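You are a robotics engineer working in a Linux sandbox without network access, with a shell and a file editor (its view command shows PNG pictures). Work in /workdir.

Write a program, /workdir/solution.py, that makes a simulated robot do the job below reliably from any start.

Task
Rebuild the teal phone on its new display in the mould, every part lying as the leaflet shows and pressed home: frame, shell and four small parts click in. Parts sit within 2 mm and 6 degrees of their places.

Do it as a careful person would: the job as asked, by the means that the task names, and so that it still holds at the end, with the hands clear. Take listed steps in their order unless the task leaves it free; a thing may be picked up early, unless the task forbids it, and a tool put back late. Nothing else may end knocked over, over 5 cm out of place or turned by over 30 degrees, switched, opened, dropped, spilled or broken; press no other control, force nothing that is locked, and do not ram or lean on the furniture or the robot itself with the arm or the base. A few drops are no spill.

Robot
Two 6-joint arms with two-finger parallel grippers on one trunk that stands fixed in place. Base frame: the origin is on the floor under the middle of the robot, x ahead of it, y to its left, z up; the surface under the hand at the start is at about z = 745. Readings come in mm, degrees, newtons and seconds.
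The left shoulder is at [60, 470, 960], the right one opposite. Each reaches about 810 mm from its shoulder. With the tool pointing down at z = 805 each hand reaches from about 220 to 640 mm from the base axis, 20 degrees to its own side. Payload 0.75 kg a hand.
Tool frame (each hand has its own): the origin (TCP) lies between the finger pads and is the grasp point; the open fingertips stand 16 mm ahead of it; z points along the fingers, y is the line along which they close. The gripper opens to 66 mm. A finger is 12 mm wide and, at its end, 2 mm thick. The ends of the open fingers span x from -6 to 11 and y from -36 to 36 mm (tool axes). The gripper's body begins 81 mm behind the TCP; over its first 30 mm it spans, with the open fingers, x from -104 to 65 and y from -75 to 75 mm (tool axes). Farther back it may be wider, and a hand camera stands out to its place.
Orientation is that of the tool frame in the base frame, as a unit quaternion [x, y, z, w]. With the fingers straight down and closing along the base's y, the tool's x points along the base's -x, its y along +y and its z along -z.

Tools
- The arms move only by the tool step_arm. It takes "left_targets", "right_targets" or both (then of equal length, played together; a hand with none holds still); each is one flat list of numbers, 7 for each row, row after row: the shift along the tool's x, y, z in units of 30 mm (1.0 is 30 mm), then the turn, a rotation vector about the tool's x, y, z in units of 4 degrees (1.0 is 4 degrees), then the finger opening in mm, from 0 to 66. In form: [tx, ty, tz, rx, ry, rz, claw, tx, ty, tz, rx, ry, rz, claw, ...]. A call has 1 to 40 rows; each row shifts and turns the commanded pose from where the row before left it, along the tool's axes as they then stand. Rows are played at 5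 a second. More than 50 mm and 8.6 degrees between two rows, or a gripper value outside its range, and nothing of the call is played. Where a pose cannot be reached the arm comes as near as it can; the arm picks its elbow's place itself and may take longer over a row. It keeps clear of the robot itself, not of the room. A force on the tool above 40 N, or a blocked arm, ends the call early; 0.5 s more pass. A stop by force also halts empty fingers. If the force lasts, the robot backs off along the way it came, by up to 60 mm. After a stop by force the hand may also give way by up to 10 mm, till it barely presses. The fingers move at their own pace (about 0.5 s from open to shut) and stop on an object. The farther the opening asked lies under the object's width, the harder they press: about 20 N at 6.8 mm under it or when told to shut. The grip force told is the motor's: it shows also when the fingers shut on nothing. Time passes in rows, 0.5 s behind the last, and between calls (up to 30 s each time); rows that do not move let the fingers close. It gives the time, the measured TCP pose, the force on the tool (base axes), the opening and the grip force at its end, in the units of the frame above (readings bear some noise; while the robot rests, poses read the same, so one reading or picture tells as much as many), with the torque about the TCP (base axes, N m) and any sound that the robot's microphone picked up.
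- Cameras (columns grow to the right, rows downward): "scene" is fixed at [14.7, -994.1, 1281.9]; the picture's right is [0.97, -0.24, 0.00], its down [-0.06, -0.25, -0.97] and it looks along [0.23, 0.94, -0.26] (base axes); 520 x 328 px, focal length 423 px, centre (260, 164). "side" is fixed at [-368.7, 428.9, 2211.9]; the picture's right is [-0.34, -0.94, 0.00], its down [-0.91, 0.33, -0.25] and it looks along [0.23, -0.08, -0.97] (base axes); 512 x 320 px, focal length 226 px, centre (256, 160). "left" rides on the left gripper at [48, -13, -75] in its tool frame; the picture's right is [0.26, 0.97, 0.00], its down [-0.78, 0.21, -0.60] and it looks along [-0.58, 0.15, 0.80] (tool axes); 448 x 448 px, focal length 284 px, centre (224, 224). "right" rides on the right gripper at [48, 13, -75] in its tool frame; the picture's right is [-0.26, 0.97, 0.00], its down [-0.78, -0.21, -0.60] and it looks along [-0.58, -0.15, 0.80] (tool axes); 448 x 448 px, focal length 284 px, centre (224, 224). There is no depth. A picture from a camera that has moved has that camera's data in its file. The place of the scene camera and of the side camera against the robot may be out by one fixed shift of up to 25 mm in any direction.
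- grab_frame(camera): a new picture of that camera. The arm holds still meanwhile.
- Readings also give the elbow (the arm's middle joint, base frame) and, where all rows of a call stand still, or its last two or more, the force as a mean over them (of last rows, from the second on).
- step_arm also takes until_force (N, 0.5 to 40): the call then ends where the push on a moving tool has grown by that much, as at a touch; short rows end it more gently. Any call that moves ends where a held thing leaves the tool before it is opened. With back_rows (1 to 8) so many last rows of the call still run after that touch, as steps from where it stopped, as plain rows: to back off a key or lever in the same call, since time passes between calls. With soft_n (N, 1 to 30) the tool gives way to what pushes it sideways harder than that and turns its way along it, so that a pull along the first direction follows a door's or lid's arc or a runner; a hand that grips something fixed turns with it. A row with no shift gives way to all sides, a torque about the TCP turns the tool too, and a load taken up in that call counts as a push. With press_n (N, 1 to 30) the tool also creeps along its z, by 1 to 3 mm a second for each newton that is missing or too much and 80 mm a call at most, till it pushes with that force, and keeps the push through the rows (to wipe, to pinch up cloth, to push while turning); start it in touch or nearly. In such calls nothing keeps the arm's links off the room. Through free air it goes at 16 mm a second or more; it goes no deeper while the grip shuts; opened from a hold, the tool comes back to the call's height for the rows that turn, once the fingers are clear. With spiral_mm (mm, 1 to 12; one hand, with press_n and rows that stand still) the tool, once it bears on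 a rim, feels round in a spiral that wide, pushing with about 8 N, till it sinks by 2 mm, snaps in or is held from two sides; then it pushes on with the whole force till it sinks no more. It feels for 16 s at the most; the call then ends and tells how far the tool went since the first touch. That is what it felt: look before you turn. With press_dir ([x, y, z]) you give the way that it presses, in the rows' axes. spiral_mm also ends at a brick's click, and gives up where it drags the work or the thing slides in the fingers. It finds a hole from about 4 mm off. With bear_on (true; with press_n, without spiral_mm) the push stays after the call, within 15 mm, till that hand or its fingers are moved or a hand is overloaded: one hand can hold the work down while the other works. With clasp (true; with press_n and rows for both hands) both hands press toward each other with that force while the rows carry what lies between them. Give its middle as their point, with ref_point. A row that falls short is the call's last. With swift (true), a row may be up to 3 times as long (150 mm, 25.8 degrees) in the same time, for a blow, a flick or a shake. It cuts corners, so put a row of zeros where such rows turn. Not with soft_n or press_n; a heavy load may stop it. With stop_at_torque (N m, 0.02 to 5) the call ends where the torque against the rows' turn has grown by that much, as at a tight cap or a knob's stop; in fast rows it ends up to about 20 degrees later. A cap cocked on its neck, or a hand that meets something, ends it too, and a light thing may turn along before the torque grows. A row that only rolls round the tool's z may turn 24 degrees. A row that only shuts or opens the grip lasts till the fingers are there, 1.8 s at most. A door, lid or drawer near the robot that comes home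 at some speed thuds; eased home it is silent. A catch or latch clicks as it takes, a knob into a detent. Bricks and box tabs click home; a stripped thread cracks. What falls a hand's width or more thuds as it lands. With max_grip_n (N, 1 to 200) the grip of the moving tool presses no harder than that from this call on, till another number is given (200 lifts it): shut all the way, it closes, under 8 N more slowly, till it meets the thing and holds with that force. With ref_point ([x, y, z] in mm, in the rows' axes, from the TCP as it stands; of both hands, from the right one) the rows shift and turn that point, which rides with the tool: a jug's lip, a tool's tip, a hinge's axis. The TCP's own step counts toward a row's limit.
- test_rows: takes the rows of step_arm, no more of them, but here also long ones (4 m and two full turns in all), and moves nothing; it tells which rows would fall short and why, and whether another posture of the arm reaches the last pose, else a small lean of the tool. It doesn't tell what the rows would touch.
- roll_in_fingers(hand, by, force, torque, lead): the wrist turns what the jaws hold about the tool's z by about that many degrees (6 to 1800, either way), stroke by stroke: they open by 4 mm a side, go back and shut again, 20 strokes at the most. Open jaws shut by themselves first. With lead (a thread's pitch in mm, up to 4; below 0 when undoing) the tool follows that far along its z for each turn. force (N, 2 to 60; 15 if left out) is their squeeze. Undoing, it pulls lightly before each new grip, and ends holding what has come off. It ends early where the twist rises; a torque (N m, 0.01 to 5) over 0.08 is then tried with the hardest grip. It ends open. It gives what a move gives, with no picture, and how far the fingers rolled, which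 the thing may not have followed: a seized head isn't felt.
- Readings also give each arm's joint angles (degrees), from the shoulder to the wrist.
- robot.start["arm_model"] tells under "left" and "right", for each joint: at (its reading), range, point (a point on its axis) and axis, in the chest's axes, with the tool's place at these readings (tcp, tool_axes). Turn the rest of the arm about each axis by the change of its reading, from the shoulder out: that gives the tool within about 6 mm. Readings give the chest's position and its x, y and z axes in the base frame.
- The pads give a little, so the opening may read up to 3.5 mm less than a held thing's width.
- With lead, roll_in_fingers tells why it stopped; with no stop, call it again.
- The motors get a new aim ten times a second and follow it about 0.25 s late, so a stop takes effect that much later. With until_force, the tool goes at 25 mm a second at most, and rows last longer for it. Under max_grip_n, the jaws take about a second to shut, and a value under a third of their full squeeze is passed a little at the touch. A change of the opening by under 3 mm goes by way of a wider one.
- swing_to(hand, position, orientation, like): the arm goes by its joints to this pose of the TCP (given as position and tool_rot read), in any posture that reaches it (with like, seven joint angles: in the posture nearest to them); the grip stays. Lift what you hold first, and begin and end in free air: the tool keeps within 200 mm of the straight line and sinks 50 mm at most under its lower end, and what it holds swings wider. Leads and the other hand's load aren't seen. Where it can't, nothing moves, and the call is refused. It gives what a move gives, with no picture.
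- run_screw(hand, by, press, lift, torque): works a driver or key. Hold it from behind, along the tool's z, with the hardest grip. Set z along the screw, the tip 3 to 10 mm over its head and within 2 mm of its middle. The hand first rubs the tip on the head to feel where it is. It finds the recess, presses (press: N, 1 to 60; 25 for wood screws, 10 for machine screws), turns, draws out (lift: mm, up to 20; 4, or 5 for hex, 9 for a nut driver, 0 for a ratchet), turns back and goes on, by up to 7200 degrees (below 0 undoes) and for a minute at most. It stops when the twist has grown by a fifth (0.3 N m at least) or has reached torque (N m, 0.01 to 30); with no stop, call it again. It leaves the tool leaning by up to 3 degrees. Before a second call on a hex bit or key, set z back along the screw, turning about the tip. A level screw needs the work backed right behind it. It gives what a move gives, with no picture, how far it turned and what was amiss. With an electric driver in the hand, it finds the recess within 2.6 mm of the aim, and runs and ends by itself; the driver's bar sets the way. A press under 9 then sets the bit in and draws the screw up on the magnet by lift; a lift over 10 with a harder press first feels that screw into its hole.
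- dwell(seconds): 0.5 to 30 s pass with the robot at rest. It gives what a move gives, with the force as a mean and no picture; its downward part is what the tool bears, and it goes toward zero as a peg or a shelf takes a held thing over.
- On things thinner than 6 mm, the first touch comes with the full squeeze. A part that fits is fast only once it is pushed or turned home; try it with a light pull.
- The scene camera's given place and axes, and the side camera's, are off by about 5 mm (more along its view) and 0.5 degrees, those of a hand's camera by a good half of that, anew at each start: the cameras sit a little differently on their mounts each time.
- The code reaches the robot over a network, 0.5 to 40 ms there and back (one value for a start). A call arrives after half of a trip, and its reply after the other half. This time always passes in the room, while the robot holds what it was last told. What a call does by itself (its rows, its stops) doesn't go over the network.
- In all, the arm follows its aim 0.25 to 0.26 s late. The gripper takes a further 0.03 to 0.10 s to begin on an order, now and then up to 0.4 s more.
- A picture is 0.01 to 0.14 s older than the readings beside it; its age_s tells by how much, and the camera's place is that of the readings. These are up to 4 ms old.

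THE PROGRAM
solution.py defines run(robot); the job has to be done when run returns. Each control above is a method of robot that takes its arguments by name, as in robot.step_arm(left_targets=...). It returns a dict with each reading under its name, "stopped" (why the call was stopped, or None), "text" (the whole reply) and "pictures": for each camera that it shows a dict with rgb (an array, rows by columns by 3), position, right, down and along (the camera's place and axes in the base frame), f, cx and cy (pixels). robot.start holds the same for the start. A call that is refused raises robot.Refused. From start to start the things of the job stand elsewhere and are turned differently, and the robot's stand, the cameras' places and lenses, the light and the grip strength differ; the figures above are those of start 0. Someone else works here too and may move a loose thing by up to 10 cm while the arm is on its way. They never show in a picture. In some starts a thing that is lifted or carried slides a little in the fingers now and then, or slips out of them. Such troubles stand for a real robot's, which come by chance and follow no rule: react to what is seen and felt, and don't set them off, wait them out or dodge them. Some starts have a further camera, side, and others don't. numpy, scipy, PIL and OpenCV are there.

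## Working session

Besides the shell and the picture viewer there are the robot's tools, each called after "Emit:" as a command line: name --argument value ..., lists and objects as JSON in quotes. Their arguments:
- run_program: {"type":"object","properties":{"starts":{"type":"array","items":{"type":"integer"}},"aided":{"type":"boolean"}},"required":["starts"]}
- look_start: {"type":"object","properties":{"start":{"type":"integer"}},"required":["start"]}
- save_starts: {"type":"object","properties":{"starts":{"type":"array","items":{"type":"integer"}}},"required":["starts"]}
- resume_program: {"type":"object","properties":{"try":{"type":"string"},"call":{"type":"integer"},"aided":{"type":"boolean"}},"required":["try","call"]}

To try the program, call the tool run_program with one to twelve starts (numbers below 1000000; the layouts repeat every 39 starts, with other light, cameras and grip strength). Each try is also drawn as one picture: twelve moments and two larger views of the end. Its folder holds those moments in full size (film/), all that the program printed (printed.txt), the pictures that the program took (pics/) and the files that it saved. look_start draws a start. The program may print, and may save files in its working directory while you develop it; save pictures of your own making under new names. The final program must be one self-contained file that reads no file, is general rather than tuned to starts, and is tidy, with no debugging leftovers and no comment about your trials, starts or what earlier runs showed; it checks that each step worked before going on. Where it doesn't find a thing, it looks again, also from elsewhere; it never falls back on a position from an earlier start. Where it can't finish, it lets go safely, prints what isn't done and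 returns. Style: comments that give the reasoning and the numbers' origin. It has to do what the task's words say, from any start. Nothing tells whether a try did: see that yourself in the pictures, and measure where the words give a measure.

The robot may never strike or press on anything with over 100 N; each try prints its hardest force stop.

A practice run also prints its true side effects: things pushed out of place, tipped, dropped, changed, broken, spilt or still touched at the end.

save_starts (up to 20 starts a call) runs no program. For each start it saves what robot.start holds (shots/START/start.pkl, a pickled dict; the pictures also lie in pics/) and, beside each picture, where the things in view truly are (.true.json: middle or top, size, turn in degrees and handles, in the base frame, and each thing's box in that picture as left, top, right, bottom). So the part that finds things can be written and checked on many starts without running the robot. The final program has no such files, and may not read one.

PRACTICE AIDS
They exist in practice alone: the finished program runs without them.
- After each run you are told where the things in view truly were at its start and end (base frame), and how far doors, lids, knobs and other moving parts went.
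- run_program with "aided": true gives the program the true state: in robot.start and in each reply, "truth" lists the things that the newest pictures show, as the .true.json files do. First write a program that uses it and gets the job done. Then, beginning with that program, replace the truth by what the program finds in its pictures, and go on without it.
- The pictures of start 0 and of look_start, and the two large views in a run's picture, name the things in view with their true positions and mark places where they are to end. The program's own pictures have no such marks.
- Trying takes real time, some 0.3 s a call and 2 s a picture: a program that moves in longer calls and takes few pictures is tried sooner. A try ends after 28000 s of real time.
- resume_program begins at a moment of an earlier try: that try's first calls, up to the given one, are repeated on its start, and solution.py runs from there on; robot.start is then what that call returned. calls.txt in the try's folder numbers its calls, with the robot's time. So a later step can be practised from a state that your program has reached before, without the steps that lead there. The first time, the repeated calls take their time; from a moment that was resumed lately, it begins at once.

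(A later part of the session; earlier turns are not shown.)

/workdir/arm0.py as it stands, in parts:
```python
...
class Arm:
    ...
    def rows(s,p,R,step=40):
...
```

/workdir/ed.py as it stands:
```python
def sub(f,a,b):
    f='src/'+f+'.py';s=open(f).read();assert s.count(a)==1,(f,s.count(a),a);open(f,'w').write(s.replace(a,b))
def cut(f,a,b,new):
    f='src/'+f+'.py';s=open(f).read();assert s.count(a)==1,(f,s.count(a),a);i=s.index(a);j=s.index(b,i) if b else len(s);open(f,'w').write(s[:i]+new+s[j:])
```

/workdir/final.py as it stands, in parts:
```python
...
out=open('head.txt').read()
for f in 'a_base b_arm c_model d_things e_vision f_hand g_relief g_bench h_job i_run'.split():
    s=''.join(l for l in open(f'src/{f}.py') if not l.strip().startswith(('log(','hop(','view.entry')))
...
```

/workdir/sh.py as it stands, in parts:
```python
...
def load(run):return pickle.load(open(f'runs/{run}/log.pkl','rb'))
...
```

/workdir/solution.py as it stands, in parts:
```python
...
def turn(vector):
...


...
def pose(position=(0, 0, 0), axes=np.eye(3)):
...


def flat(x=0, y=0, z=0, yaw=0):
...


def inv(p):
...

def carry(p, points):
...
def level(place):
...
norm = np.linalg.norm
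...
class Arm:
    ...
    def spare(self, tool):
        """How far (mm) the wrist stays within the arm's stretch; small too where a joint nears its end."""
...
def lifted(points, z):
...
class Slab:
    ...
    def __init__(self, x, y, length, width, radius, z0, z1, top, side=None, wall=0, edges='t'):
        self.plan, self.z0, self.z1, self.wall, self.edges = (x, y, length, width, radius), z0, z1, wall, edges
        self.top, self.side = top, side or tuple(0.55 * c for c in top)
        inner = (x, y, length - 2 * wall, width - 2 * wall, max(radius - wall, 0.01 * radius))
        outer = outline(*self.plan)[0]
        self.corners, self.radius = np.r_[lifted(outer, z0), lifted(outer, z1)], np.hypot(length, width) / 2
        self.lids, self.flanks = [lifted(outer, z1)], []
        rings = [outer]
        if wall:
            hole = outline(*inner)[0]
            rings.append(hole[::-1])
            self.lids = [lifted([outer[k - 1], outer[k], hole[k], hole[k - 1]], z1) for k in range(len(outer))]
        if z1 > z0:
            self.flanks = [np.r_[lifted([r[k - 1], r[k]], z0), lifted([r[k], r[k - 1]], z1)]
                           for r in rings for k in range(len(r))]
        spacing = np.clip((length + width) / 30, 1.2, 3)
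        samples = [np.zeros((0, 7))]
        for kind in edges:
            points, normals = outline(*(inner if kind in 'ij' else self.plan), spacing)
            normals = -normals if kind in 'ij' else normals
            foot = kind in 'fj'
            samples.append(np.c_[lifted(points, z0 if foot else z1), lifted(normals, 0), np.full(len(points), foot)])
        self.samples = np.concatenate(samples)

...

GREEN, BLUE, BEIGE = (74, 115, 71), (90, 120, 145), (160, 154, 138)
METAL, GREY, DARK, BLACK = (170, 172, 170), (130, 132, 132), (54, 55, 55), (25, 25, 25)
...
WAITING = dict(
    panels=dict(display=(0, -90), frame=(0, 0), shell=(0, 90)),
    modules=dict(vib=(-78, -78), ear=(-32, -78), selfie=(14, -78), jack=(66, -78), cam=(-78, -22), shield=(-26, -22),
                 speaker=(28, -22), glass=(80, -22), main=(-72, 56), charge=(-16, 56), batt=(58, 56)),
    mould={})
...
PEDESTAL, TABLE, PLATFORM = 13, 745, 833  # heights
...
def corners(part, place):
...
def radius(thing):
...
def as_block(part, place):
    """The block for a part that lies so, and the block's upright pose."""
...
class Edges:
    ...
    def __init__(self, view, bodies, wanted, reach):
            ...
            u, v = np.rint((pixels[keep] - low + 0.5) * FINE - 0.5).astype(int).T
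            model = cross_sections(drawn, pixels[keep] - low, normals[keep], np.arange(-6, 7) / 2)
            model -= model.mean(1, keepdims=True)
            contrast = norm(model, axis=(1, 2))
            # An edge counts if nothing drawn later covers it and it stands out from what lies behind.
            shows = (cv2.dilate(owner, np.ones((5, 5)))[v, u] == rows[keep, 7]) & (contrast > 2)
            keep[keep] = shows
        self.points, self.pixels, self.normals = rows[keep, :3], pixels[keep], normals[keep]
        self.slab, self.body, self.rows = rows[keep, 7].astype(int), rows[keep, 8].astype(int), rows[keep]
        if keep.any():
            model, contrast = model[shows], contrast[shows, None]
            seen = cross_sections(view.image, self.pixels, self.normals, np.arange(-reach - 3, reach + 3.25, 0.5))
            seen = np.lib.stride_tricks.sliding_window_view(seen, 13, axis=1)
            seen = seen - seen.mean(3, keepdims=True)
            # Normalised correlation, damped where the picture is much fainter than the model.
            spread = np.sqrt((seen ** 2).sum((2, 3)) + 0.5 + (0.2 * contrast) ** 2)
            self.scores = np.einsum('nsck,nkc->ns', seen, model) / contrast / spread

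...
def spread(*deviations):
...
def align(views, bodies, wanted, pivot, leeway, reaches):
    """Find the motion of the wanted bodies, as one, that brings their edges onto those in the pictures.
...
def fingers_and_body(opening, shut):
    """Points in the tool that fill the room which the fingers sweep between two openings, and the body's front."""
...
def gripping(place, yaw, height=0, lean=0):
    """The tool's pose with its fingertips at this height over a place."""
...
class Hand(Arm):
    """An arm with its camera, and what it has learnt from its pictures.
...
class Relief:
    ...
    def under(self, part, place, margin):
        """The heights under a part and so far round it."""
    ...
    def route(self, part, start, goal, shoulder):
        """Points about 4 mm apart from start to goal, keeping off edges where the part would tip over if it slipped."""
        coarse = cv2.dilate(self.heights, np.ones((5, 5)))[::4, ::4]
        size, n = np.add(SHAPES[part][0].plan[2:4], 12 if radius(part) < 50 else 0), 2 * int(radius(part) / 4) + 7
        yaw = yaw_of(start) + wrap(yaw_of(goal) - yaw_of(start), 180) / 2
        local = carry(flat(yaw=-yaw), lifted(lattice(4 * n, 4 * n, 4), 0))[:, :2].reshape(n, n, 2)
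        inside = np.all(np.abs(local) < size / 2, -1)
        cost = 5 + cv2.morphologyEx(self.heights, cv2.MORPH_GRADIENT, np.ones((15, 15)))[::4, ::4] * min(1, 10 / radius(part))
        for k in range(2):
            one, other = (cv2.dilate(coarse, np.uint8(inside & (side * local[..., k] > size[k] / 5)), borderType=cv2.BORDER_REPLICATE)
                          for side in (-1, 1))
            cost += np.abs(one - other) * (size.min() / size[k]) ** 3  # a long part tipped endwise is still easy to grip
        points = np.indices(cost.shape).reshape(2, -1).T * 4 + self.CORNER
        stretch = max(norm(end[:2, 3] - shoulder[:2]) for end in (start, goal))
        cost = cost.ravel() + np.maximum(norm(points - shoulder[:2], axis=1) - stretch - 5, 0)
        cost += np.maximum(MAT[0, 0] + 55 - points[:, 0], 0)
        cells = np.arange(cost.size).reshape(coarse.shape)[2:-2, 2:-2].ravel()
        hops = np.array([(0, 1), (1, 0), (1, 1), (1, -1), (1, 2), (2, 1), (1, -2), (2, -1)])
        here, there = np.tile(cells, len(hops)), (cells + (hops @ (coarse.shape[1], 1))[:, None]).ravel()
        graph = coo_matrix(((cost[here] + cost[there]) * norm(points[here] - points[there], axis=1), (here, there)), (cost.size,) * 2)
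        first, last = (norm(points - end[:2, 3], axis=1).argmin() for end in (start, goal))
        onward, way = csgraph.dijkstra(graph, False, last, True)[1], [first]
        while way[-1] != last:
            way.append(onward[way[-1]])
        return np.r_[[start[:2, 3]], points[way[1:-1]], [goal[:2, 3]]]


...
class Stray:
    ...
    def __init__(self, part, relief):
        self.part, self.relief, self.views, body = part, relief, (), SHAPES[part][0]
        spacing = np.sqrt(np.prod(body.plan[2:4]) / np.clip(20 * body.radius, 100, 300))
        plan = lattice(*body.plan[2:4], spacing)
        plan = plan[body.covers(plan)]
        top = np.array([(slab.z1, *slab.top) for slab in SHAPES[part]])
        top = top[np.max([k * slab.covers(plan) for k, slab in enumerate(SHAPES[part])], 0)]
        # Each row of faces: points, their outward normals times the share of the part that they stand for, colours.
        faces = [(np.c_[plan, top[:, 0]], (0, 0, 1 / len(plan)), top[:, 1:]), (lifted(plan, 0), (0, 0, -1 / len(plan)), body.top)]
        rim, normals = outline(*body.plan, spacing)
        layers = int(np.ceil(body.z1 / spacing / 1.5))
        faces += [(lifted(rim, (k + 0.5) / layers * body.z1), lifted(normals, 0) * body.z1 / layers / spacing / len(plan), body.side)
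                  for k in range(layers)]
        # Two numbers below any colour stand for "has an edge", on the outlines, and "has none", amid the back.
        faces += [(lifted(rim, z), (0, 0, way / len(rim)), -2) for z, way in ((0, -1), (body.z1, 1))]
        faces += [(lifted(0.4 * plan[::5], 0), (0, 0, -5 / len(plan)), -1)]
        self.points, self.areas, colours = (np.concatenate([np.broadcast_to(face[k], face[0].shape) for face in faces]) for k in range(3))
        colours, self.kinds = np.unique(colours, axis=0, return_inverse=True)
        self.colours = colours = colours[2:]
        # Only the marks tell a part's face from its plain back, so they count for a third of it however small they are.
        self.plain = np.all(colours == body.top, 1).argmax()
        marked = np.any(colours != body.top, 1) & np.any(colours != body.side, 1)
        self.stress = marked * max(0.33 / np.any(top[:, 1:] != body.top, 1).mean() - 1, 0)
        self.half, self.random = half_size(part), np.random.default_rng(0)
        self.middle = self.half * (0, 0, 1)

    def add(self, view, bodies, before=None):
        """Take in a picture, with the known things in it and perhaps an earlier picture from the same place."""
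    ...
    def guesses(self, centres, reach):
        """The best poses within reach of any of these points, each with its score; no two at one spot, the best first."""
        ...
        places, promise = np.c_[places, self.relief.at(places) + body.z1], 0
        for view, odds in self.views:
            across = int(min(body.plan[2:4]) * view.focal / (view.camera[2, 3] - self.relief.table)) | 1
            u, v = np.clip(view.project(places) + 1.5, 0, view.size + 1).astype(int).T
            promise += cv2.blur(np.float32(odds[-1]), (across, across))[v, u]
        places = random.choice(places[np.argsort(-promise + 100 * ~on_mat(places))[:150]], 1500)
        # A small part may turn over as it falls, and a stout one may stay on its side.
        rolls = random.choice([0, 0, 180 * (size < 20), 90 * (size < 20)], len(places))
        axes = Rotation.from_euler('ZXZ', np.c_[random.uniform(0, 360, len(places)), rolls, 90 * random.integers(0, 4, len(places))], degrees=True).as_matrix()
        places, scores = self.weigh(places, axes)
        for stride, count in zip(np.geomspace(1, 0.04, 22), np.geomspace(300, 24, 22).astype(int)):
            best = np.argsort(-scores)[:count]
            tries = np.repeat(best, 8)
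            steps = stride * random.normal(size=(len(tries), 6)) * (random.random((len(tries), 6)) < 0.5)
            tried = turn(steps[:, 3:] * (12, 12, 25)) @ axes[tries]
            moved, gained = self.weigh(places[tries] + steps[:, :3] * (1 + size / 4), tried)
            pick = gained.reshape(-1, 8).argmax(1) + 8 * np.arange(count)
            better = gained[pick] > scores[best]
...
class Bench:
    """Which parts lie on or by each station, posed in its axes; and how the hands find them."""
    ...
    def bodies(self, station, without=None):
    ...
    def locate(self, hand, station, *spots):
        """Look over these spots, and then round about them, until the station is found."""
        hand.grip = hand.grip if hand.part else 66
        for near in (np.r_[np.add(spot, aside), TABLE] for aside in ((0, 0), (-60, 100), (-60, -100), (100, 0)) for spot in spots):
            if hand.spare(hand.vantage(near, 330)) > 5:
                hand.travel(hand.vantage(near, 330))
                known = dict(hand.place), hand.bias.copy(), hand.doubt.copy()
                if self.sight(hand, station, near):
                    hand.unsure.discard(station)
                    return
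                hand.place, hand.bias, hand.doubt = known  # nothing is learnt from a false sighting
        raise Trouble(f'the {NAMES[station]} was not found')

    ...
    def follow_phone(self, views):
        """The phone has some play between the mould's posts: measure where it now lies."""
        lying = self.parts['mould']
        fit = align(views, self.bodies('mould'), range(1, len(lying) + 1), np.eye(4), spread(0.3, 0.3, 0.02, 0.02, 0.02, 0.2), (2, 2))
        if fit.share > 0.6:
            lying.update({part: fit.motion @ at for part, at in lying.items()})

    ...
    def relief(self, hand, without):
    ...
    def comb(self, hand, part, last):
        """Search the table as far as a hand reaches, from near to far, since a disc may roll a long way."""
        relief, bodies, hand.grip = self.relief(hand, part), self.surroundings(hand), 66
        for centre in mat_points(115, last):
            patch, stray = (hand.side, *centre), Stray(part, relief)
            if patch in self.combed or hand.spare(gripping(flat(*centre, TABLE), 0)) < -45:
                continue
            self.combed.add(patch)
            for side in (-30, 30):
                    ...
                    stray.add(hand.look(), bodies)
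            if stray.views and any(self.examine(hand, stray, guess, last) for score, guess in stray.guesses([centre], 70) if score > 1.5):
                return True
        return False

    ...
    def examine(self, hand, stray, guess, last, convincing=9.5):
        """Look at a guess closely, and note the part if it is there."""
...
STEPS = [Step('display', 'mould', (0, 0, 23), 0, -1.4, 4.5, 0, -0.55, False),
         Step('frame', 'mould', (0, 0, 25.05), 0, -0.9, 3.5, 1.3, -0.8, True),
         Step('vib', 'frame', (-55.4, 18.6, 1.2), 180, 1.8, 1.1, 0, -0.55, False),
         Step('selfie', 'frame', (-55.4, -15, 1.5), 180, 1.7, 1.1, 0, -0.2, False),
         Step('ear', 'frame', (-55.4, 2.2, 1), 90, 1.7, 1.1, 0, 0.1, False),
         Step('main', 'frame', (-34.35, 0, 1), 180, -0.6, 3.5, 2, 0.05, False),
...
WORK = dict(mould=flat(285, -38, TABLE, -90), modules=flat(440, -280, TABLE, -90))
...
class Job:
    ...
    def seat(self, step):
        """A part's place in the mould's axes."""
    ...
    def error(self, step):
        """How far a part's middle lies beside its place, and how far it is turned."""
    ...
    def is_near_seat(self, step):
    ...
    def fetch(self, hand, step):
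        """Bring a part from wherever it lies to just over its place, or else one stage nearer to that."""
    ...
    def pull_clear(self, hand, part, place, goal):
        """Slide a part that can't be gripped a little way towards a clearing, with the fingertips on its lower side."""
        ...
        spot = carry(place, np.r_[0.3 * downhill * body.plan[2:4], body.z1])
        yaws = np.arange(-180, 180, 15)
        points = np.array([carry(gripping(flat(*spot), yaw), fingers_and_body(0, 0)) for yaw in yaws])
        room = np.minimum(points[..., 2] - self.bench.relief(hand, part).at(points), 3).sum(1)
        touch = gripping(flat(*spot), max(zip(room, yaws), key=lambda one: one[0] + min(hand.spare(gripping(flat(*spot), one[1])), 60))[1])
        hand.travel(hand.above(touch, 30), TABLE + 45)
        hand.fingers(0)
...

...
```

```bash
cd /workdir && cat > e9.py <<'E'
from ed import *
sub('g_relief','''            one, other = (cv2.dilate(coarse, np.uint8(inside & (side * local[..., k] > size[k] / 5)), borderType=cv2.BORDER_REPLICATE)
                          for side in (-1, 1))
''','''            ends = (np.uint8(inside & (side * local[..., k] > size[k] / 5)) for side in (-1, 1))
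            one, other = (cv2.dilate(coarse, end, borderType=cv2.BORDER_REPLICATE) for end in ends)
''')
sub('g_relief','''        graph = coo_matrix(((cost[here] + cost[there]) * norm(points[here] - points[there], axis=1), (here, there)), (cost.size,) * 2)
''','''        tolls = (cost[here] + cost[there]) * norm(points[here] - points[there], axis=1)
        graph = coo_matrix((tolls, (here, there)), (cost.size,) * 2)
''')
sub('g_relief','''        faces += [(lifted(rim, (k + 0.5) / layers * body.z1), lifted(normals, 0) * body.z1 / layers / spacing / len(plan), body.side)
                  for k in range(layers)]
''','''        share = body.z1 / layers / spacing / len(plan)
        faces += [(lifted(rim, (k + 0.5) / layers * body.z1), lifted(normals, 0) * share, body.side) for k in range(layers)]
''')
sub('g_relief','''(np.concatenate([np.broadcast_to(face[k], face[0].shape) for face in faces]) for k in range(3))
''','''(np.concatenate([np.broadcast_to(face[k], face[0].shape) for face in faces])
                                            for k in range(3))
''')
sub('g_relief','''        axes = Rotation.from_euler('ZXZ', np.c_[random.uniform(0, 360, len(places)), rolls, 90 * random.integers(0, 4, len(places))], degrees=True).as_matrix()
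''','''        angles = np.c_[random.uniform(0, 360, len(places)), rolls, 90 * random.integers(0, 4, len(places))]
        axes = Rotation.from_euler('ZXZ', angles, degrees=True).as_matrix()
''')
sub('g_bench','''        for near in (np.r_[np.add(spot, aside), TABLE] for aside in ((0, 0), (-60, 100), (-60, -100), (100, 0)) for spot in spots):
''','''        asides = (0, 0), (-60, 100), (-60, -100), (100, 0)
        for near in (np.r_[np.add(spot, aside), TABLE] for aside in asides for spot in spots):
''')
sub('g_bench','''        lying = self.parts['mould']
        fit = align(views, self.bodies('mould'), range(1, len(lying) + 1), np.eye(4), spread(0.3, 0.3, 0.02, 0.02, 0.02, 0.2), (2, 2))
''','''        lying, play = self.parts['mould'], spread(0.3, 0.3, 0.02, 0.02, 0.02, 0.2)
        fit = align(views, self.bodies('mould'), range(1, len(lying) + 1), np.eye(4), play, (2, 2))
''')
sub('g_bench','''            if stray.views and any(self.examine(hand, stray, guess, last) for score, guess in stray.guesses([centre], 70) if score > 1.5):
''','''            guesses = stray.guesses([centre], 70) if stray.views else []
            if any(self.examine(hand, stray, guess, last) for score, guess in guesses if score > 1.5):
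''')
sub('h_job','''        yaws = np.arange(-180, 180, 15)
        points = np.array([carry(gripping(flat(*spot), yaw), fingers_and_body(0, 0)) for yaw in yaws])
''','''        tools = [gripping(flat(*spot), yaw) for yaw in range(-180, 180, 15)]
        points = np.array([carry(tool, fingers_and_body(0, 0)) for tool in tools])
''')
sub('h_job','''        touch = gripping(flat(*spot), max(zip(room, yaws), key=lambda one: one[0] + min(hand.spare(gripping(flat(*spot), one[1])), 60))[1])
''','''        touch = tools[np.argmax(room + [min(hand.spare(tool), 60) for tool in tools])]
''')
sub('e_vision',"        self.slab, self.body, self.rows = rows[keep, 7].astype(int), rows[keep, 8].astype(int), rows[keep]\n","")
sub('c_model',"        self.plan, self.z0, self.z1, self.wall, self.edges = (x, y, length, width, radius), z0, z1, wall, edges\n","        self.plan, self.z0, self.z1, self.wall = (x, y, length, width, radius), z0, z1, wall\n")
sub('d_things',"GREEN, BLUE, BEIGE =","""# ---------------------------------------------------------------- the things

# Sizes and colours are measured in close pictures of the hand cameras. Each thing's origin is the middle of its
# underside; a part's x points to the phone's foot.
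GREEN, BLUE, BEIGE =""")
E
python3 e9.py && python3 final.py && python3 chk.py && cat > t_off.py <<'E'
# offline exercise of the planning paths for strays, with a stub robot
import pickle,glob,sys
from solution import *
import solution as S
st=pickle.load(open(sorted(glob.glob('shots/*/start.pkl'))[0],'rb'))
class Done(Exception):pass
class R:
    start=st;Refused=KeyError
J=Job(R());rng=np.random.default_rng(0)
for h in(J.left,J.right):h.place=dict(mould=WORK['mould'].copy(),**({'modules':WORK['modules'].copy()} if h is J.right else {'panels':flat(500,340,745,-90)}))
out={}
def stop(name):
    def f(*a,**k):raise Done(name)
    return f
Bench.survey=lambda *a:None
Job.pick=stop('pick');Hand.travel=stop('travel');Job.turn_over=stop('turn')
for i,step in enumerate(STEPS):
    hand=J.left if step.part in WAITING['panels'] else J.right
    for l in J.bench.parts.values():l.pop(step.part,None)
    for k in range(14):
        rel=J.bench.relief(hand,step.part);xy=np.array([285,-60])+rng.uniform(-1,1,2)*(60,130)
        roll=rng.choice([0,90,180]) if radius(step.part)<20 else 0
        p=flat(*xy,0,rng.uniform(-180,180))@pose(axes=turn((roll,0,0)))
        p[2,3]=rel.under(step.part,level(p),0).max()-corners(step.part,p)[:,2].min()
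        J.bench.blocks.pop(step.part,None)
        if roll:J.bench.blocks[step.part],p=as_block(step.part,p)
        J.bench.parts['mould'][step.part]=inv(hand.place['mould'])@p;J.snags=int(rng.integers(0,2))
        try:J.fetch(hand,step)
        except (Done,Stuck,Trouble) as e:out.setdefault(step.part,[]).append(str(e)[:6])
        try:J.pull_clear(hand,step.part,p,flat(400,0,745))
        except Done:pass
    J.bench.blocks.pop(step.part,None);J.bench.parts['mould'][step.part]=J.seat(step);J.done.append(step.part)
    print(step.part,' '.join(out[step.part]),J.error(step),J.is_near_seat(step))
E
time python3 t_off.py
```

```text
attrs never read set() lines 1989 long 0 130
attrs {'CORNER', '_replace', 'SIZE'}
unused ['run']
display travel pick pick pick travel pick pick pick pick pick pick pick pick pick (np.float64(0.0), np.float64(0.0)) True
frame pick pick pick travel travel travel pick pick pick pick pick pick travel travel (np.float64(0.0), np.float64(0.0)) True
vib pick pick pick turn pick pick pick pick pick pick pick pick pick travel (np.float64(0.0), np.float64(0.0)) True
selfie pick pick pick travel pick pick pick pick pick travel pick pick pick pick (np.float64(0.0), np.float64(0.0)) True
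ear pick pick pick pick pick pick pick pick travel pick pick pick pick pick (np.float64(0.0), np.float64(0.0)) True
main pick pick pick pick pick pick pick pick pick pick pick pick pick pick (np.float64(0.0), np.float64(0.0)) True
shield pick pick pick pick pick pick pick pick pick pick pick pick pick pick (np.float64(0.0), np.float64(0.0)) True
cam pick pick pick pick pick pick pick pick pick pick pick pick pick pick (np.float64(0.0), np.float64(0.0)) True
charge pick pick pick pick pick pick pick pick pick pick pick pick pick pick (np.float64(0.0), np.float64(0.0)) True
speaker pick pick pick pick pick pick pick pick pick pick pick pick pick pick (np.float64(0.0), np.float64(0.0)) True
jack pick pick pick pick pick pick pick pick pick pick pick pick pick pick (np.float64(0.0), np.float64(0.0)) True
batt pick pick pick pick pick pick pick pick pick pick pick pick pick pick (np.float64(0.0), np.float64(0.0)) True
shell pick pick pick travel pick pick pick pick travel travel travel travel pick travel (np.float64(0.0), np.float64(0.0)) True
glass pick pick pick pick pick travel pick pick travel pick pick pick pick pick (np.float64(0.0), np.float64(0.0)) True
real	0m49.771s
user	0m48.667s
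sys	0m1.249s
```

```bash
cd /workdir && df -h . | tail -1; du -sh runs/036_start32; cp solution.py final_v1.py
```

```text
/dev/vda        252G  3.5G   78G   5% /
154M	runs/036_start32
```

Emit:
run_program --starts '[116,117,119,129,143,146,147,148,152,154]'

```text
start 116: the program ran to its end; ended at 1355 s after 1414 calls; force stops 0; side effects: none; picture: runs/037_start116/film.png
truly, at the start (base frame, mm): small display middle [429.0, 394.0, 759.0], turned -117.0 degrees; earpiece middle [506.0, -97.0, 760.0], turned -122.0 degrees; selfie camera middle [482.0, -136.0, 760.0], turned -122.0 degrees; vibration motor middle [530.0, -58.0, 760.0], turned -122.0 degrees; main board middle [641.0, -134.0, 759.0], turned -122.0 degrees; charging board middle [612.0, -181.0, 760.0], turned -122.0 degrees; headphone jack middle [455.0, -181.0, 760.0], turned -122.0 degrees; slim battery middle [573.0, -244.0, 760.0], turned -122.0 degrees; mid frame middle [509.0, 353.0, 760.0], turned -117.0 degrees; main camera middle [578.0, -88.0, 760.0], turned -122.0 degrees; shield lid middle [551.0, -132.0, 759.0], turned -122.0 degrees; loudspeaker middle [522.0, -178.0, 760.0], turned -122.0 degrees; teal phone shell middle [589.0, 312.0, 762.0], turned -117.0 degrees; camera glass middle [495.0, -222.0, 759.0], turned -122.0 degrees; module rest middle [556.0, -165.0, 751.0], turned -122.0 degrees; panel rest middle [509.0, 353.0, 751.0], turned -117.0 degrees
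truly, at the end (base frame, mm): small display middle [506.0, 97.0, 768.0], turned -95.0 degrees; main board middle [509.0, 131.0, 772.0], turned -95.0 degrees; slim battery middle [505.0, 88.0, 773.0], turned -95.0 degrees; mid frame middle [506.0, 97.0, 771.0], turned -95.0 degrees; teal phone shell middle [506.0, 97.0, 774.0], turned -95.0 degrees; camera glass middle [524.0, 135.0, 778.0], turned -85.0 degrees; panel rest middle [509.0, 353.0, 751.0], turned -117.0 degrees; module rest middle [558.0, -165.0, 751.0], turned -120.0 degrees; display mould middle [506.0, 96.0, 758.0], turned -95.0 degrees; red phone middle [650.0, -675.0, 785.0], turned -90.0 degrees
The display is home, 0.3 mm and 0.3 degrees off.
The mid frame is home, 0.1 mm and 0.1 degrees off.
The vibration motor is home, 0.6 mm and 0.0 degrees off.
The selfie camera is home, 0.2 mm and 0.4 degrees off.
The earpiece is home, 0.2 mm and 0.2 degrees off.
The main board is home, 0.2 mm and 0.2 degrees off.
The shield lid is home, 0.4 mm and 0.5 degrees off.
The main camera is home, 0.4 mm and 0.5 degrees off.
The charging board is home, 0.3 mm and 0.8 degrees off.
The loudspeaker is home, 0.2 mm and 0.5 degrees off.
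The headphone jack is home, 0.1 mm and 2.0 degrees off.
The battery is home, 0.1 mm and 0.2 degrees off.
The shell is home, 0.4 mm and 0.2 degrees off.
The camera glass is home, 0.1 mm and 0.0 degrees off.
The phone is rebuilt, and all its clips hold.

start 117: the program ran to its end; ended at 1516 s after 1471 calls; force stops 0; side effects: none; picture: runs/037_start117/film.png
truly, at the start (base frame, mm): small display middle [418.0, 302.0, 759.0], turned -89.0 degrees; earpiece middle [405.0, -158.0, 760.0], turned -66.0 degrees; selfie camera middle [424.0, -200.0, 760.0], turned -66.0 degrees; vibration motor middle [387.0, -116.0, 760.0], turned -66.0 degrees; main board middle [511.0, -67.0, 759.0], turned -66.0 degrees; charging board middle [534.0, -118.0, 760.0], turned -66.0 degrees; headphone jack middle [445.0, -247.0, 760.0], turned -66.0 degrees; slim battery middle [564.0, -185.0, 760.0], turned -66.0 degrees; mid frame middle [508.0, 303.0, 760.0], turned -89.0 degrees; main camera middle [438.0, -93.0, 760.0], turned -66.0 degrees; shield lid middle [459.0, -141.0, 759.0], turned -66.0 degrees; loudspeaker middle [481.0, -190.0, 760.0], turned -66.0 degrees; teal phone shell middle [598.0, 304.0, 762.0], turned -89.0 degrees; camera glass middle [502.0, -237.0, 759.0], turned -66.0 degrees; module rest middle [490.0, -155.0, 751.0], turned -66.0 degrees; display mould middle [510.0, 105.0, 758.0], turned -90.0 degrees
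truly, at the end (base frame, mm): small display middle [505.0, 95.0, 768.0], turned -94.0 degrees; main board middle [507.0, 129.0, 772.0], turned -95.0 degrees; slim battery middle [504.0, 86.0, 773.0], turned -95.0 degrees; mid frame middle [505.0, 95.0, 771.0], turned -95.0 degrees; teal phone shell middle [505.0, 95.0, 774.0], turned -94.0 degrees; camera glass middle [522.0, 133.0, 778.0], turned -106.0 degrees; panel rest middle [506.0, 303.0, 751.0], turned -89.0 degrees; module rest middle [499.0, -163.0, 751.0], turned -75.0 degrees; display mould middle [505.0, 94.0, 758.0], turned -94.0 degrees; red phone middle [650.0, -675.0, 785.0], turned -90.0 degrees
Trouble with the display: it has slipped out of the fingers.
The display lies face up at 418, 281, 757.
The display is home, 0.3 mm and 0.1 degrees off.
The mid frame is home, 0.2 mm and 0.1 degrees off.
The vibration motor is home, 0.5 mm and 0.0 degrees off.
The selfie camera is not home yet.
The selfie camera is home, 0.3 mm and 1.2 degrees off.
The earpiece is home, 0.3 mm and 0.4 degrees off.
The main board is home, 0.4 mm and 0.2 degrees off.
Trouble with the shield lid: it has slipped out of the fingers.
The shield lid lies face up at 376, -230, 748.
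The shield lid is home, 0.4 mm and 0.0 degrees off.
The main camera is home, 0.3 mm and 0.8 degrees off.
The charging board is home, 0.6 mm and 0.5 degrees off.
The loudspeaker is home, 0.1 mm and 0.0 degrees off.
The headphone jack is home, 0.2 mm and 1.8 degrees off.
Trouble with the battery: it has slipped out of the fingers.
The battery lies face up at 278, -52, 769.
The battery is not home yet.
The battery is home, 0.5 mm and 0.0 degrees off.
Trouble with the shell: it has slipped out of the fingers.
The shell lies face up at 354, 116, 743.
The shell is home, 0.3 mm and 0.2 degrees off.
The camera glass is home, 0.1 mm and 0.0 degrees off.
The phone is rebuilt, and all its clips hold.

start 119: the program ran to its end; ended at 2654 s after 2320 calls; force stops 0; side effects: none; picture: runs/037_start119/film.png
truly, at the start (base frame, mm): small display middle [404.0, 367.0, 759.0], turned -100.0 degrees; earpiece middle [425.0, -141.0, 760.0], turned -83.0 degrees; main board middle [554.0, -86.0, 759.0], turned -83.0 degrees; charging board middle [560.0, -141.0, 760.0], turned -83.0 degrees; headphone jack middle [437.0, -239.0, 760.0], turned -83.0 degrees; slim battery middle [569.0, -215.0, 760.0], turned -83.0 degrees; mid frame middle [493.0, 351.0, 760.0], turned -100.0 degrees; main camera middle [475.0, -89.0, 760.0], turned -83.0 degrees; shield lid middle [482.0, -141.0, 759.0], turned -83.0 degrees; loudspeaker middle [488.0, -194.0, 760.0], turned -83.0 degrees; teal phone shell middle [581.0, 335.0, 762.0], turned -100.0 degrees; camera glass middle [495.0, -246.0, 759.0], turned -83.0 degrees; panel rest middle [493.0, 351.0, 751.0], turned -100.0 degrees; display mould middle [510.0, 105.0, 758.0], turned -90.0 degrees; module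 rest middle [507.0, -164.0, 751.0], turned -83.0 degrees
truly, at the end (base frame, mm): small display middle [269.0, -67.0, 771.0], turned -83.0 degrees; main board middle [265.0, -32.0, 773.0], turned -83.0 degrees; charging board middle [276.0, -115.0, 778.0], turned -91.0 degrees; slim battery middle [270.0, -75.0, 776.0], turned -83.0 degrees; mid frame middle [269.0, -66.0, 775.0], turned -83.0 degrees; shield lid middle [255.0, -30.0, 774.0], turned -83.0 degrees; teal phone shell middle [581.0, 335.0, 762.0], turned -100.0 degrees; panel rest middle [493.0, 351.0, 751.0], turned -100.0 degrees; module rest middle [510.0, -172.0, 751.0], turned -87.0 degrees; display mould middle [270.0, -49.0, 758.0], turned -90.0 degrees; red phone middle [650.0, -675.0, 785.0], turned -90.0 degrees
arging board: it has slipped out of the fingers.
The charging board lies face up at 268, -98, 769.
The charging board is not home yet.
Trouble with the charging board: it has slipped out of the fingers.
The charging board lies face up at 272, -100, 769.
Trouble with the charging board: the mould is not where it was.
Trouble with the charging board: the mould is not where it was.
Trouble with the charging board: the mould is not where it was.
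The charging board lies face up at 272, -98, 770.
Trouble with the charging board: the mould is not where it was.
Trouble with the charging board: the mould is not where it was.
Trouble with the charging board: the mould is not where it was.
The charging board lies face up at 272, -97, 770.
Trouble with the charging board: the mould is not where it was.
Trouble with the charging board: the mould is not where it was.
Trouble with the charging board: the mould is not where it was.
The charging board lies face up at 272, -96, 771.
The charging board is not home yet.
Trouble with the charging board: it has slipped out of the fingers.
The charging board lies face up at 280, -100, 774.
Trouble with the charging board: it has slipped out of the fingers.
The charging board lies face up at 281, -101, 776.
Trouble with the charging board: the fingers have missed it.
The charging board lies face up at 279, -101, 776.
Trouble with the charging board: the fingers have missed it.
The charging board lies face up at 279, -101, 776.
Trouble with the charging board: the fingers have missed it.
The charging board lies face up at 279, -101, 774.
Trouble with the charging board: it has slipped out of the fingers.
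The charging board lies face up at 280, -102, 776.
Trouble with the charging board: the fingers have missed it.
The charging board lies face up at 279, -102, 776.
Trouble with the charging board: the fingers have missed it.
The charging board lies face up at 278, -102, 774.
Trouble with the charging board: the mould is not where it was.
Trouble with the charging board: it has slipped out of the fingers.
Trouble with the charging board: the mould was not found.
Trouble with the charging board: the mould was not found.
Stopped: Stuck('the charging board could not be fitted'). Not done: charging board, shell, camera glass.
Trouble: the mould is not where it was.
Trouble: the mould was not found.
Trouble: the mould was not found.
Trouble: the mould was not found.
Not done: the mould is not back at its place (the mould was not found).

start 129: the program ran to its end; ended at 1443 s after 1468 calls; force stops 0; side effects: none; picture: runs/037_start129/film.png
truly, at the start (base frame, mm): small display middle [391.0, 335.0, 759.0], turned -68.0 degrees; earpiece middle [480.0, -107.0, 760.0], turned -88.0 degrees; main board middle [612.0, -63.0, 759.0], turned -88.0 degrees; charging board middle [614.0, -119.0, 760.0], turned -88.0 degrees; headphone jack middle [482.0, -205.0, 760.0], turned -88.0 degrees; slim battery middle [616.0, -193.0, 760.0], turned -88.0 degrees; mid frame middle [475.0, 368.0, 760.0], turned -68.0 degrees; main camera middle [534.0, -59.0, 760.0], turned -88.0 degrees; shield lid middle [536.0, -111.0, 759.0], turned -88.0 degrees; loudspeaker middle [537.0, -165.0, 760.0], turned -88.0 degrees; teal phone shell middle [559.0, 401.0, 762.0], turned -68.0 degrees; camera glass middle [539.0, -217.0, 759.0], turned -88.0 degrees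; panel rest middle [475.0, 368.0, 751.0], turned -68.0 degrees; display mould middle [510.0, 105.0, 758.0], turned -90.0 degrees; phone leaflet middle [806.0, 71.0, 878.0], turned -92.0 degrees; module rest middle [558.0, -137.0, 751.0], turned -88.0 degrees
truly, at the end (base frame, mm): small display middle [506.0, 96.0, 768.0], turned -95.0 degrees; main board middle [509.0, 130.0, 772.0], turned -94.0 degrees; slim battery middle [505.0, 87.0, 773.0], turned -95.0 degrees; mid frame middle [506.0, 96.0, 771.0], turned -95.0 degrees; teal phone shell middle [506.0, 96.0, 774.0], turned -95.0 degrees; camera glass middle [524.0, 134.0, 778.0], turned -84.0 degrees; panel rest middle [475.0, 368.0, 751.0], turned -68.0 degrees; display mould middle [506.0, 96.0, 758.0], turned -95.0 degrees; module rest middle [558.0, -143.0, 751.0], turned -89.0 degrees; red phone middle [650.0, -675.0, 785.0], turned -90.0 degrees
The display is home, 0.3 mm and 0.1 degrees off.
The mid frame is home, 0.6 mm and 0.2 degrees off.
The vibration motor is home, 0.1 mm and 0.0 degrees off.
The selfie camera is home, 0.2 mm and 1.2 degrees off.
The earpiece is home, 0.4 mm and 0.2 degrees off.
The main board is home, 0.4 mm and 0.2 degrees off.
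The shield lid is home, 0.0 mm and 0.3 degrees off.
The main camera is home, 0.4 mm and 0.3 degrees off.
The charging board is home, 0.3 mm and 0.9 degrees off.
The loudspeaker is home, 0.1 mm and 0.0 degrees off.
The headphone jack is home, 0.6 mm and 1.5 degrees off.
Trouble with the battery: it has slipped out of the fingers.
The battery lies face up at 464, -272, 749.
Trouble with the battery: it has slipped out of the fingers.
The battery lies face up at 379, -112, 743.
The battery is not home yet.
The battery is not home yet.
The battery is home, 0.3 mm and 0.1 degrees off.
The shell is home, 0.2 mm and 0.2 degrees off.
The camera glass is home, 0.1 mm and 0.0 degrees off.
The phone is rebuilt, and all its clips hold.

start 143: the program ran to its end; ended at 1553 s after 1601 calls; force stops 0; side effects: none; picture: runs/037_start143/film.png
truly, at the start (base frame, mm): small display middle [418.0, 362.0, 759.0], turned -67.0 degrees; earpiece middle [415.0, -91.0, 760.0], turned -68.0 degrees; selfie camera middle [432.0, -134.0, 760.0], turned -68.0 degrees; vibration motor middle [398.0, -49.0, 760.0], turned -68.0 degrees; main board middle [524.0, -4.0, 759.0], turned -68.0 degrees; charging board middle [545.0, -56.0, 760.0], turned -68.0 degrees; headphone jack middle [452.0, -182.0, 760.0], turned -68.0 degrees; slim battery middle [573.0, -124.0, 760.0], turned -68.0 degrees; mid frame middle [500.0, 397.0, 760.0], turned -67.0 degrees; main camera middle [450.0, -28.0, 760.0], turned -68.0 degrees; shield lid middle [469.0, -76.0, 759.0], turned -68.0 degrees; loudspeaker middle [490.0, -126.0, 760.0], turned -68.0 degrees; teal phone shell middle [583.0, 432.0, 762.0], turned -67.0 degrees; camera glass middle [509.0, -174.0,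 759.0], turned -68.0 degrees; module rest middle [499.0, -92.0, 751.0], turned -68.0 degrees; panel rest middle [500.0, 397.0, 751.0], turned -67.0 degrees
truly, at the end (base frame, mm): small display middle [463.0, 65.0, 768.0], turned -94.0 degrees; main board middle [596.0, 191.0, 747.0], turned -90.0 degrees; slim battery middle [595.0, 148.0, 749.0], turned -91.0 degrees; mid frame middle [596.0, 157.0, 747.0], turned -91.0 degrees; teal phone shell middle [596.0, 157.0, 750.0], turned -91.0 degrees; panel rest middle [500.0, 397.0, 751.0], turned -67.0 degrees; module rest middle [526.0, -127.0, 751.0], turned -85.0 degrees; display mould middle [463.0, 65.0, 758.0], turned -94.0 degrees
The display is home, 0.2 mm and 0.1 degrees off.
The mid frame is home, 0.4 mm and 0.0 degrees off.
The vibration motor is home, 0.6 mm and 0.0 degrees off.
The selfie camera is home, 0.6 mm and 0.7 degrees off.
The earpiece is not home yet.
The earpiece is home, 0.3 mm and 0.4 degrees off.
The main board is home, 0.5 mm and 0.7 degrees off.
The shield lid is home, 0.9 mm and 1.5 degrees off.
The main camera is home, 0.8 mm and 0.8 degrees off.
The charging board is home, 0.3 mm and 0.2 degrees off.
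The loudspeaker is home, 0.1 mm and 0.1 degrees off.
The headphone jack is not home yet.
The headphone jack is home, 0.2 mm and 2.9 degrees off.
The battery is home, 0.2 mm and 0.2 degrees off.
The shell is home, 0.2 mm and 0.2 degrees off.
The camera glass is home, 0.1 mm and 0.0 degrees off.
Trouble: the mould is not where it was.
Trouble: the mould is not where it was.
Trouble: the mould is not where it was.
Trouble: the mould is not where it was.
Not done: the mould is not back at its place (the mould is not where it was).
Not done: a clip has sprung open again.

start 146: the program ran to its end; ended at 1385 s after 1407 calls; force stops 0; side effects: none; picture: runs/037_start146/film.png
truly, at the start (base frame, mm): small display middle [343.0, 434.0, 759.0], turned -106.0 degrees; earpiece middle [393.0, -98.0, 760.0], turned -76.0 degrees; selfie camera middle [405.0, -143.0, 760.0], turned -76.0 degrees; vibration motor middle [382.0, -54.0, 760.0], turned -76.0 degrees; main board middle [513.0, -26.0, 759.0], turned -76.0 degrees; charging board middle [527.0, -80.0, 760.0], turned -76.0 degrees; headphone jack middle [418.0, -193.0, 760.0], turned -76.0 degrees; slim battery middle [545.0, -152.0, 760.0], turned -76.0 degrees; mid frame middle [429.0, 409.0, 760.0], turned -106.0 degrees; main camera middle [436.0, -40.0, 760.0], turned -76.0 degrees; shield lid middle [449.0, -90.0, 759.0], turned -76.0 degrees; loudspeaker middle [462.0, -142.0, 760.0], turned -76.0 degrees; teal phone shell middle [516.0, 384.0, 762.0], turned -106.0 degrees; module rest middle [477.0, -110.0, 751.0], turned -76.0 degrees; display mould middle [510.0, 155.0, 758.0], turned -90.0 degrees; panel rest middle [429.0, 409.0, 751.0], turned -106.0 degrees
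truly, at the end (base frame, mm): small display middle [510.0, 155.0, 768.0], turned -93.0 degrees; main board middle [512.0, 189.0, 772.0], turned -93.0 degrees; slim battery middle [510.0, 146.0, 773.0], turned -93.0 degrees; mid frame middle [510.0, 155.0, 771.0], turned -93.0 degrees; teal phone shell middle [510.0, 155.0, 774.0], turned -93.0 degrees; camera glass middle [526.0, 193.0, 778.0], turned -104.0 degrees; panel rest middle [429.0, 409.0, 751.0], turned -106.0 degrees; display mould middle [510.0, 154.0, 758.0], turned -93.0 degrees; module rest middle [482.0, -117.0, 751.0], turned -79.0 degrees; red phone middle [650.0, -625.0, 785.0], turned -90.0 degrees
The display is home, 0.4 mm and 0.1 degrees off.
The mid frame is home, 0.2 mm and 0.0 degrees off.
The vibration motor is home, 0.7 mm and 0.0 degrees off.
The selfie camera is home, 0.3 mm and 1.7 degrees off.
The earpiece is home, 0.6 mm and 0.4 degrees off.
The main board is home, 0.7 mm and 0.5 degrees off.
The shield lid is home, 0.1 mm and 0.1 degrees off.
The main camera is home, 0.4 mm and 1.1 degrees off.
The charging board is home, 0.4 mm and 2.0 degrees off.
The loudspeaker is home, 0.1 mm and 0.2 degrees off.
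The headphone jack is home, 0.4 mm and 1.7 degrees off.
The battery is not home yet.
The battery is not home yet.
The battery is home, 0.8 mm and 0.1 degrees off.
The shell is home, 0.4 mm and 0.1 degrees off.
The camera glass is home, 0.3 mm and 0.0 degrees off.
A clip sprang open; now 6 of 6 hold.
The phone is rebuilt, and all its clips hold.

start 147: the program ran to its end; ended at 1526 s after 1622 calls; force stops 0; side effects: none; picture: runs/037_start147/film.png
truly, at the start (base frame, mm): small display middle [419.0, 305.0, 759.0], turned -61.0 degrees; earpiece middle [396.0, -139.0, 760.0], turned -74.0 degrees; selfie camera middle [409.0, -183.0, 760.0], turned -74.0 degrees; vibration motor middle [384.0, -95.0, 760.0], turned -74.0 degrees; main board middle [514.0, -64.0, 759.0], turned -74.0 degrees; charging board middle [530.0, -118.0, 760.0], turned -74.0 degrees; headphone jack middle [423.0, -233.0, 760.0], turned -74.0 degrees; slim battery middle [550.0, -189.0, 760.0], turned -74.0 degrees; mid frame middle [498.0, 348.0, 760.0], turned -61.0 degrees; main camera middle [438.0, -80.0, 760.0], turned -74.0 degrees; shield lid middle [452.0, -130.0, 759.0], turned -74.0 degrees; loudspeaker middle [467.0, -182.0, 760.0], turned -74.0 degrees; teal phone shell middle [577.0, 391.0, 762.0], turned -61.0 degrees; camera glass middle [481.0, -232.0, 759.0], turned -74.0 degrees; panel rest middle [498.0, 348.0, 751.0], turned -61.0 degrees; display mould middle [510.0, 105.0, 758.0], turned -90.0 degrees
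truly, at the end (base frame, mm): small display middle [508.0, 95.0, 768.0], turned -95.0 degrees; main board middle [510.0, 129.0, 772.0], turned -94.0 degrees; slim battery middle [507.0, 87.0, 773.0], turned -95.0 degrees; mid frame middle [508.0, 95.0, 771.0], turned -95.0 degrees; teal phone shell middle [508.0, 95.0, 774.0], turned -95.0 degrees; camera glass middle [525.0, 133.0, 778.0], turned -96.0 degrees; panel rest middle [498.0, 348.0, 751.0], turned -61.0 degrees; module rest middle [485.0, -153.0, 751.0], turned -75.0 degrees; display mould middle [507.0, 95.0, 758.0], turned -95.0 degrees; red phone middle [650.0, -675.0, 785.0], turned -90.0 degrees
The display is home, 0.3 mm and 0.0 degrees off.
The mid frame is home, 0.5 mm and 0.0 degrees off.
The vibration motor is home, 0.1 mm and 0.0 degrees off.
The selfie camera is home, 0.3 mm and 1.2 degrees off.
The earpiece is not home yet.
Trouble with the earpiece: the fingers have missed it.
The earpiece lies face up at 284, 8, 767.
The earpiece is not home yet.
The earpiece is home, 0.6 mm and 0.4 degrees off.
The main board is home, 0.2 mm and 0.6 degrees off.
The shield lid is home, 0.4 mm and 0.2 degrees off.
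The main camera is home, 0.3 mm and 2.2 degrees off.
The charging board is home, 0.1 mm and 0.3 degrees off.
The loudspeaker is home, 0.1 mm and 1.9 degrees off.
The headphone jack is home, 0.3 mm and 2.9 degrees off.
The battery is home, 0.2 mm and 0.1 degrees off.
The shell is home, 0.2 mm and 0.1 degrees off.
The camera glass is home, 0.1 mm and 0.0 degrees off.
The phone is rebuilt, and all its clips hold.

start 148: the program ran to its end; ended at 1549 s after 1551 calls; force stops 0; side effects: none; picture: runs/037_start148/film.png
truly, at the start (base frame, mm): small display middle [468.0, 397.0, 759.0], turned -115.0 degrees; main board middle [620.0, -91.0, 759.0], turned -109.0 degrees; slim battery middle [578.0, -214.0, 760.0], turned -109.0 degrees; mid frame middle [549.0, 359.0, 760.0], turned -115.0 degrees; teal phone shell middle [631.0, 321.0, 762.0], turned -115.0 degrees; display mould middle [510.0, 105.0, 758.0], turned -90.0 degrees; red phone middle [650.0, -675.0, 785.0], turned -90.0 degrees; panel rest middle [549.0, 359.0, 751.0], turned -115.0 degrees; yellow phone middle [650.0, -765.0, 785.0], turned -90.0 degrees
truly, at the end (base frame, mm): small display middle [504.0, 93.0, 768.0], turned -94.0 degrees; main board middle [506.0, 127.0, 772.0], turned -93.0 degrees; slim battery middle [504.0, 84.0, 773.0], turned -94.0 degrees; mid frame middle [504.0, 93.0, 771.0], turned -94.0 degrees; teal phone shell middle [504.0, 93.0, 774.0], turned -93.0 degrees; camera glass middle [520.0, 132.0, 778.0], turned -73.0 degrees; panel rest middle [549.0, 360.0, 751.0], turned -115.0 degrees; module rest middle [547.0, -144.0, 751.0], turned -108.0 degrees; display mould middle [504.0, 93.0, 758.0], turned -94.0 degrees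; red phone middle [650.0, -675.0, 785.0], turned -90.0 degrees
The display is home, 0.4 mm and 0.3 degrees off.
The mid frame is home, 0.5 mm and 0.0 degrees off.
Trouble with the vibration motor: it has slipped out of the fingers.
The vibration motor lies face up at 339, -128, 745.
The vibration motor is home, 0.4 mm and 0.1 degrees off.
The selfie camera is home, 0.6 mm and 0.0 degrees off.
The earpiece is home, 0.5 mm and 0.0 degrees off.
The main board is home, 0.3 mm and 0.3 degrees off.
The shield lid is home, 0.7 mm and 0.4 degrees off.
The main camera is home, 0.3 mm and 0.4 degrees off.
The charging board is home, 0.4 mm and 0.1 degrees off.
The loudspeaker is home, 0.1 mm and 0.2 degrees off.
The headphone jack is home, 0.3 mm and 2.7 degrees off.
Trouble with the battery: it has slipped out of the fingers.
The battery lies face up at 498, -337, 755.
Trouble with the battery: it has slipped out of the fingers.
The battery lies face up at 500, -336, 755.
The battery is home, 0.3 mm and 0.1 degrees off.
The shell is home, 0.1 mm and 0.5 degrees off.
The camera glass is home, 0.1 mm and 0.0 degrees off.
The phone is rebuilt, and all its clips hold.

start 152: the program ran to its end; ended at 1527 s after 1541 calls; force stops 0; side effects: none; picture: runs/037_start152/film.png
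truly, at the start (base frame, mm): small display middle [465.0, 351.0, 759.0], turned -94.0 degrees; earpiece middle [429.0, -131.0, 760.0], turned -103.0 degrees; selfie camera middle [418.0, -176.0, 760.0], turned -103.0 degrees; main board middle [568.0, -122.0, 759.0], turned -103.0 degrees; charging board middle [556.0, -177.0, 760.0], turned -103.0 degrees; headphone jack middle [407.0, -227.0, 760.0], turned -103.0 degrees; slim battery middle [539.0, -249.0, 760.0], turned -103.0 degrees; mid frame middle [555.0, 345.0, 760.0], turned -94.0 degrees; main camera middle [494.0, -99.0, 760.0], turned -103.0 degrees; shield lid middle [482.0, -150.0, 759.0], turned -103.0 degrees; loudspeaker middle [470.0, -202.0, 760.0], turned -103.0 degrees; teal phone shell middle [645.0, 339.0, 762.0], turned -94.0 degrees; camera glass middle [458.0, -253.0, 759.0], turned -103.0 degrees; display mould middle [510.0, 105.0, 758.0], turned -90.0 degrees; panel rest middle [555.0, 345.0, 751.0], turned -94.0 degrees; module rest middle [498.0, -180.0, 751.0], turned -103.0 degrees
truly, at the end (base frame, mm): small display middle [505.0, 95.0, 768.0], turned -95.0 degrees; main board middle [508.0, 129.0, 772.0], turned -94.0 degrees; slim battery middle [504.0, 86.0, 773.0], turned -96.0 degrees; mid frame middle [505.0, 95.0, 771.0], turned -95.0 degrees; teal phone shell middle [505.0, 95.0, 774.0], turned -96.0 degrees; camera glass middle [523.0, 133.0, 778.0], turned -96.0 degrees; panel rest middle [551.0, 344.0, 751.0], turned -94.0 degrees; module rest middle [499.0, -183.0, 751.0], turned -102.0 degrees; display mould middle [505.0, 94.0, 758.0], turned -95.0 degrees; red phone middle [650.0, -675.0, 785.0], turned -90.0 degrees
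The display is home, 0.4 mm and 0.0 degrees off.
Trouble with the mid frame: it has slipped out of the fingers.
The mid frame lies face up at 552, 319, 757.
Trouble with the mid frame: it has slipped out of the fingers.
The mid frame lies face up at 480, 197, 745.
The mid frame is home, 0.1 mm and 0.2 degrees off.
Trouble with the vibration motor: it has slipped out of the fingers.
The vibration motor lies face up at 335, -86, 759.
The vibration motor is home, 0.4 mm and 0.0 degrees off.
The selfie camera is home, 0.3 mm and 1.5 degrees off.
The earpiece is home, 0.4 mm and 0.0 degrees off.
The main board is home, 0.3 mm and 0.6 degrees off.
The shield lid is home, 0.7 mm and 0.9 degrees off.
The main camera is home, 0.7 mm and 1.6 degrees off.
The charging board is home, 0.4 mm and 2.1 degrees off.
The loudspeaker is home, 0.2 mm and 1.1 degrees off.
The headphone jack is home, 0.6 mm and 2.6 degrees off.
The battery is home, 0.7 mm and 0.2 degrees off.
The shell is home, 0.5 mm and 0.2 degrees off.
The camera glass is home, 0.3 mm and 0.0 degrees off.
The phone is rebuilt, and all its clips hold.

start 154: the program ran to its end; ended at 1330 s after 1420 calls; force stops 0; side effects: none; picture: runs/037_start154/film.png
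truly, at the start (base frame, mm): small display middle [379.0, 362.0, 759.0], turned -91.0 degrees; earpiece middle [375.0, -111.0, 760.0], turned -78.0 degrees; selfie camera middle [384.0, -156.0, 760.0], turned -78.0 degrees; vibration motor middle [365.0, -66.0, 760.0], turned -78.0 degrees; main board middle [497.0, -43.0, 759.0], turned -78.0 degrees; charging board middle [509.0, -98.0, 760.0], turned -78.0 degrees; headphone jack middle [395.0, -207.0, 760.0], turned -78.0 degrees; slim battery middle [525.0, -170.0, 760.0], turned -78.0 degrees; mid frame middle [469.0, 360.0, 760.0], turned -91.0 degrees; main camera middle [420.0, -54.0, 760.0], turned -78.0 degrees; shield lid middle [431.0, -105.0, 759.0], turned -78.0 degrees; loudspeaker middle [442.0, -158.0, 760.0], turned -78.0 degrees; teal phone shell middle [559.0, 358.0, 762.0], turned -91.0 degrees; camera glass middle [453.0, -208.0, 759.0], turned -78.0 degrees; module rest middle [458.0, -126.0, 751.0], turned -78.0 degrees; panel rest middle [469.0, 360.0, 751.0], turned -91.0 degrees
truly, at the end (base frame, mm): small display middle [506.0, 96.0, 768.0], turned -95.0 degrees; main board middle [509.0, 130.0, 772.0], turned -95.0 degrees; slim battery middle [505.0, 88.0, 773.0], turned -95.0 degrees; mid frame middle [506.0, 96.0, 771.0], turned -95.0 degrees; teal phone shell middle [506.0, 96.0, 774.0], turned -95.0 degrees; camera glass middle [524.0, 134.0, 778.0], turned -96.0 degrees; panel rest middle [469.0, 360.0, 751.0], turned -91.0 degrees; module rest middle [468.0, -133.0, 751.0], turned -84.0 degrees; display mould middle [506.0, 96.0, 758.0], turned -95.0 degrees; red phone middle [650.0, -675.0, 785.0], turned -90.0 degrees
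The display is home, 0.1 mm and 0.3 degrees off.
The mid frame is home, 0.2 mm and 0.2 degrees off.
The vibration motor is home, 0.4 mm and 0.0 degrees off.
The selfie camera is home, 0.4 mm and 0.3 degrees off.
The earpiece is home, 0.1 mm and 0.4 degrees off.
The main board is home, 0.7 mm and 1.1 degrees off.
The shield lid is home, 0.2 mm and 0.3 degrees off.
The main camera is home, 1.0 mm and 0.5 degrees off.
The charging board is home, 0.3 mm and 0.4 degrees off.
The loudspeaker is home, 0.3 mm and 1.0 degrees off.
The headphone jack is home, 0.5 mm and 0.1 degrees off.
The battery is not home yet.
The battery is not home yet.
The battery is home, 0.4 mm and 0.7 degrees off.
The shell is home, 0.3 mm and 0.2 degrees off.
The camera glass is home, 0.1 mm and 0.0 degrees off.
The phone is rebuilt, and all its clips hold.
```

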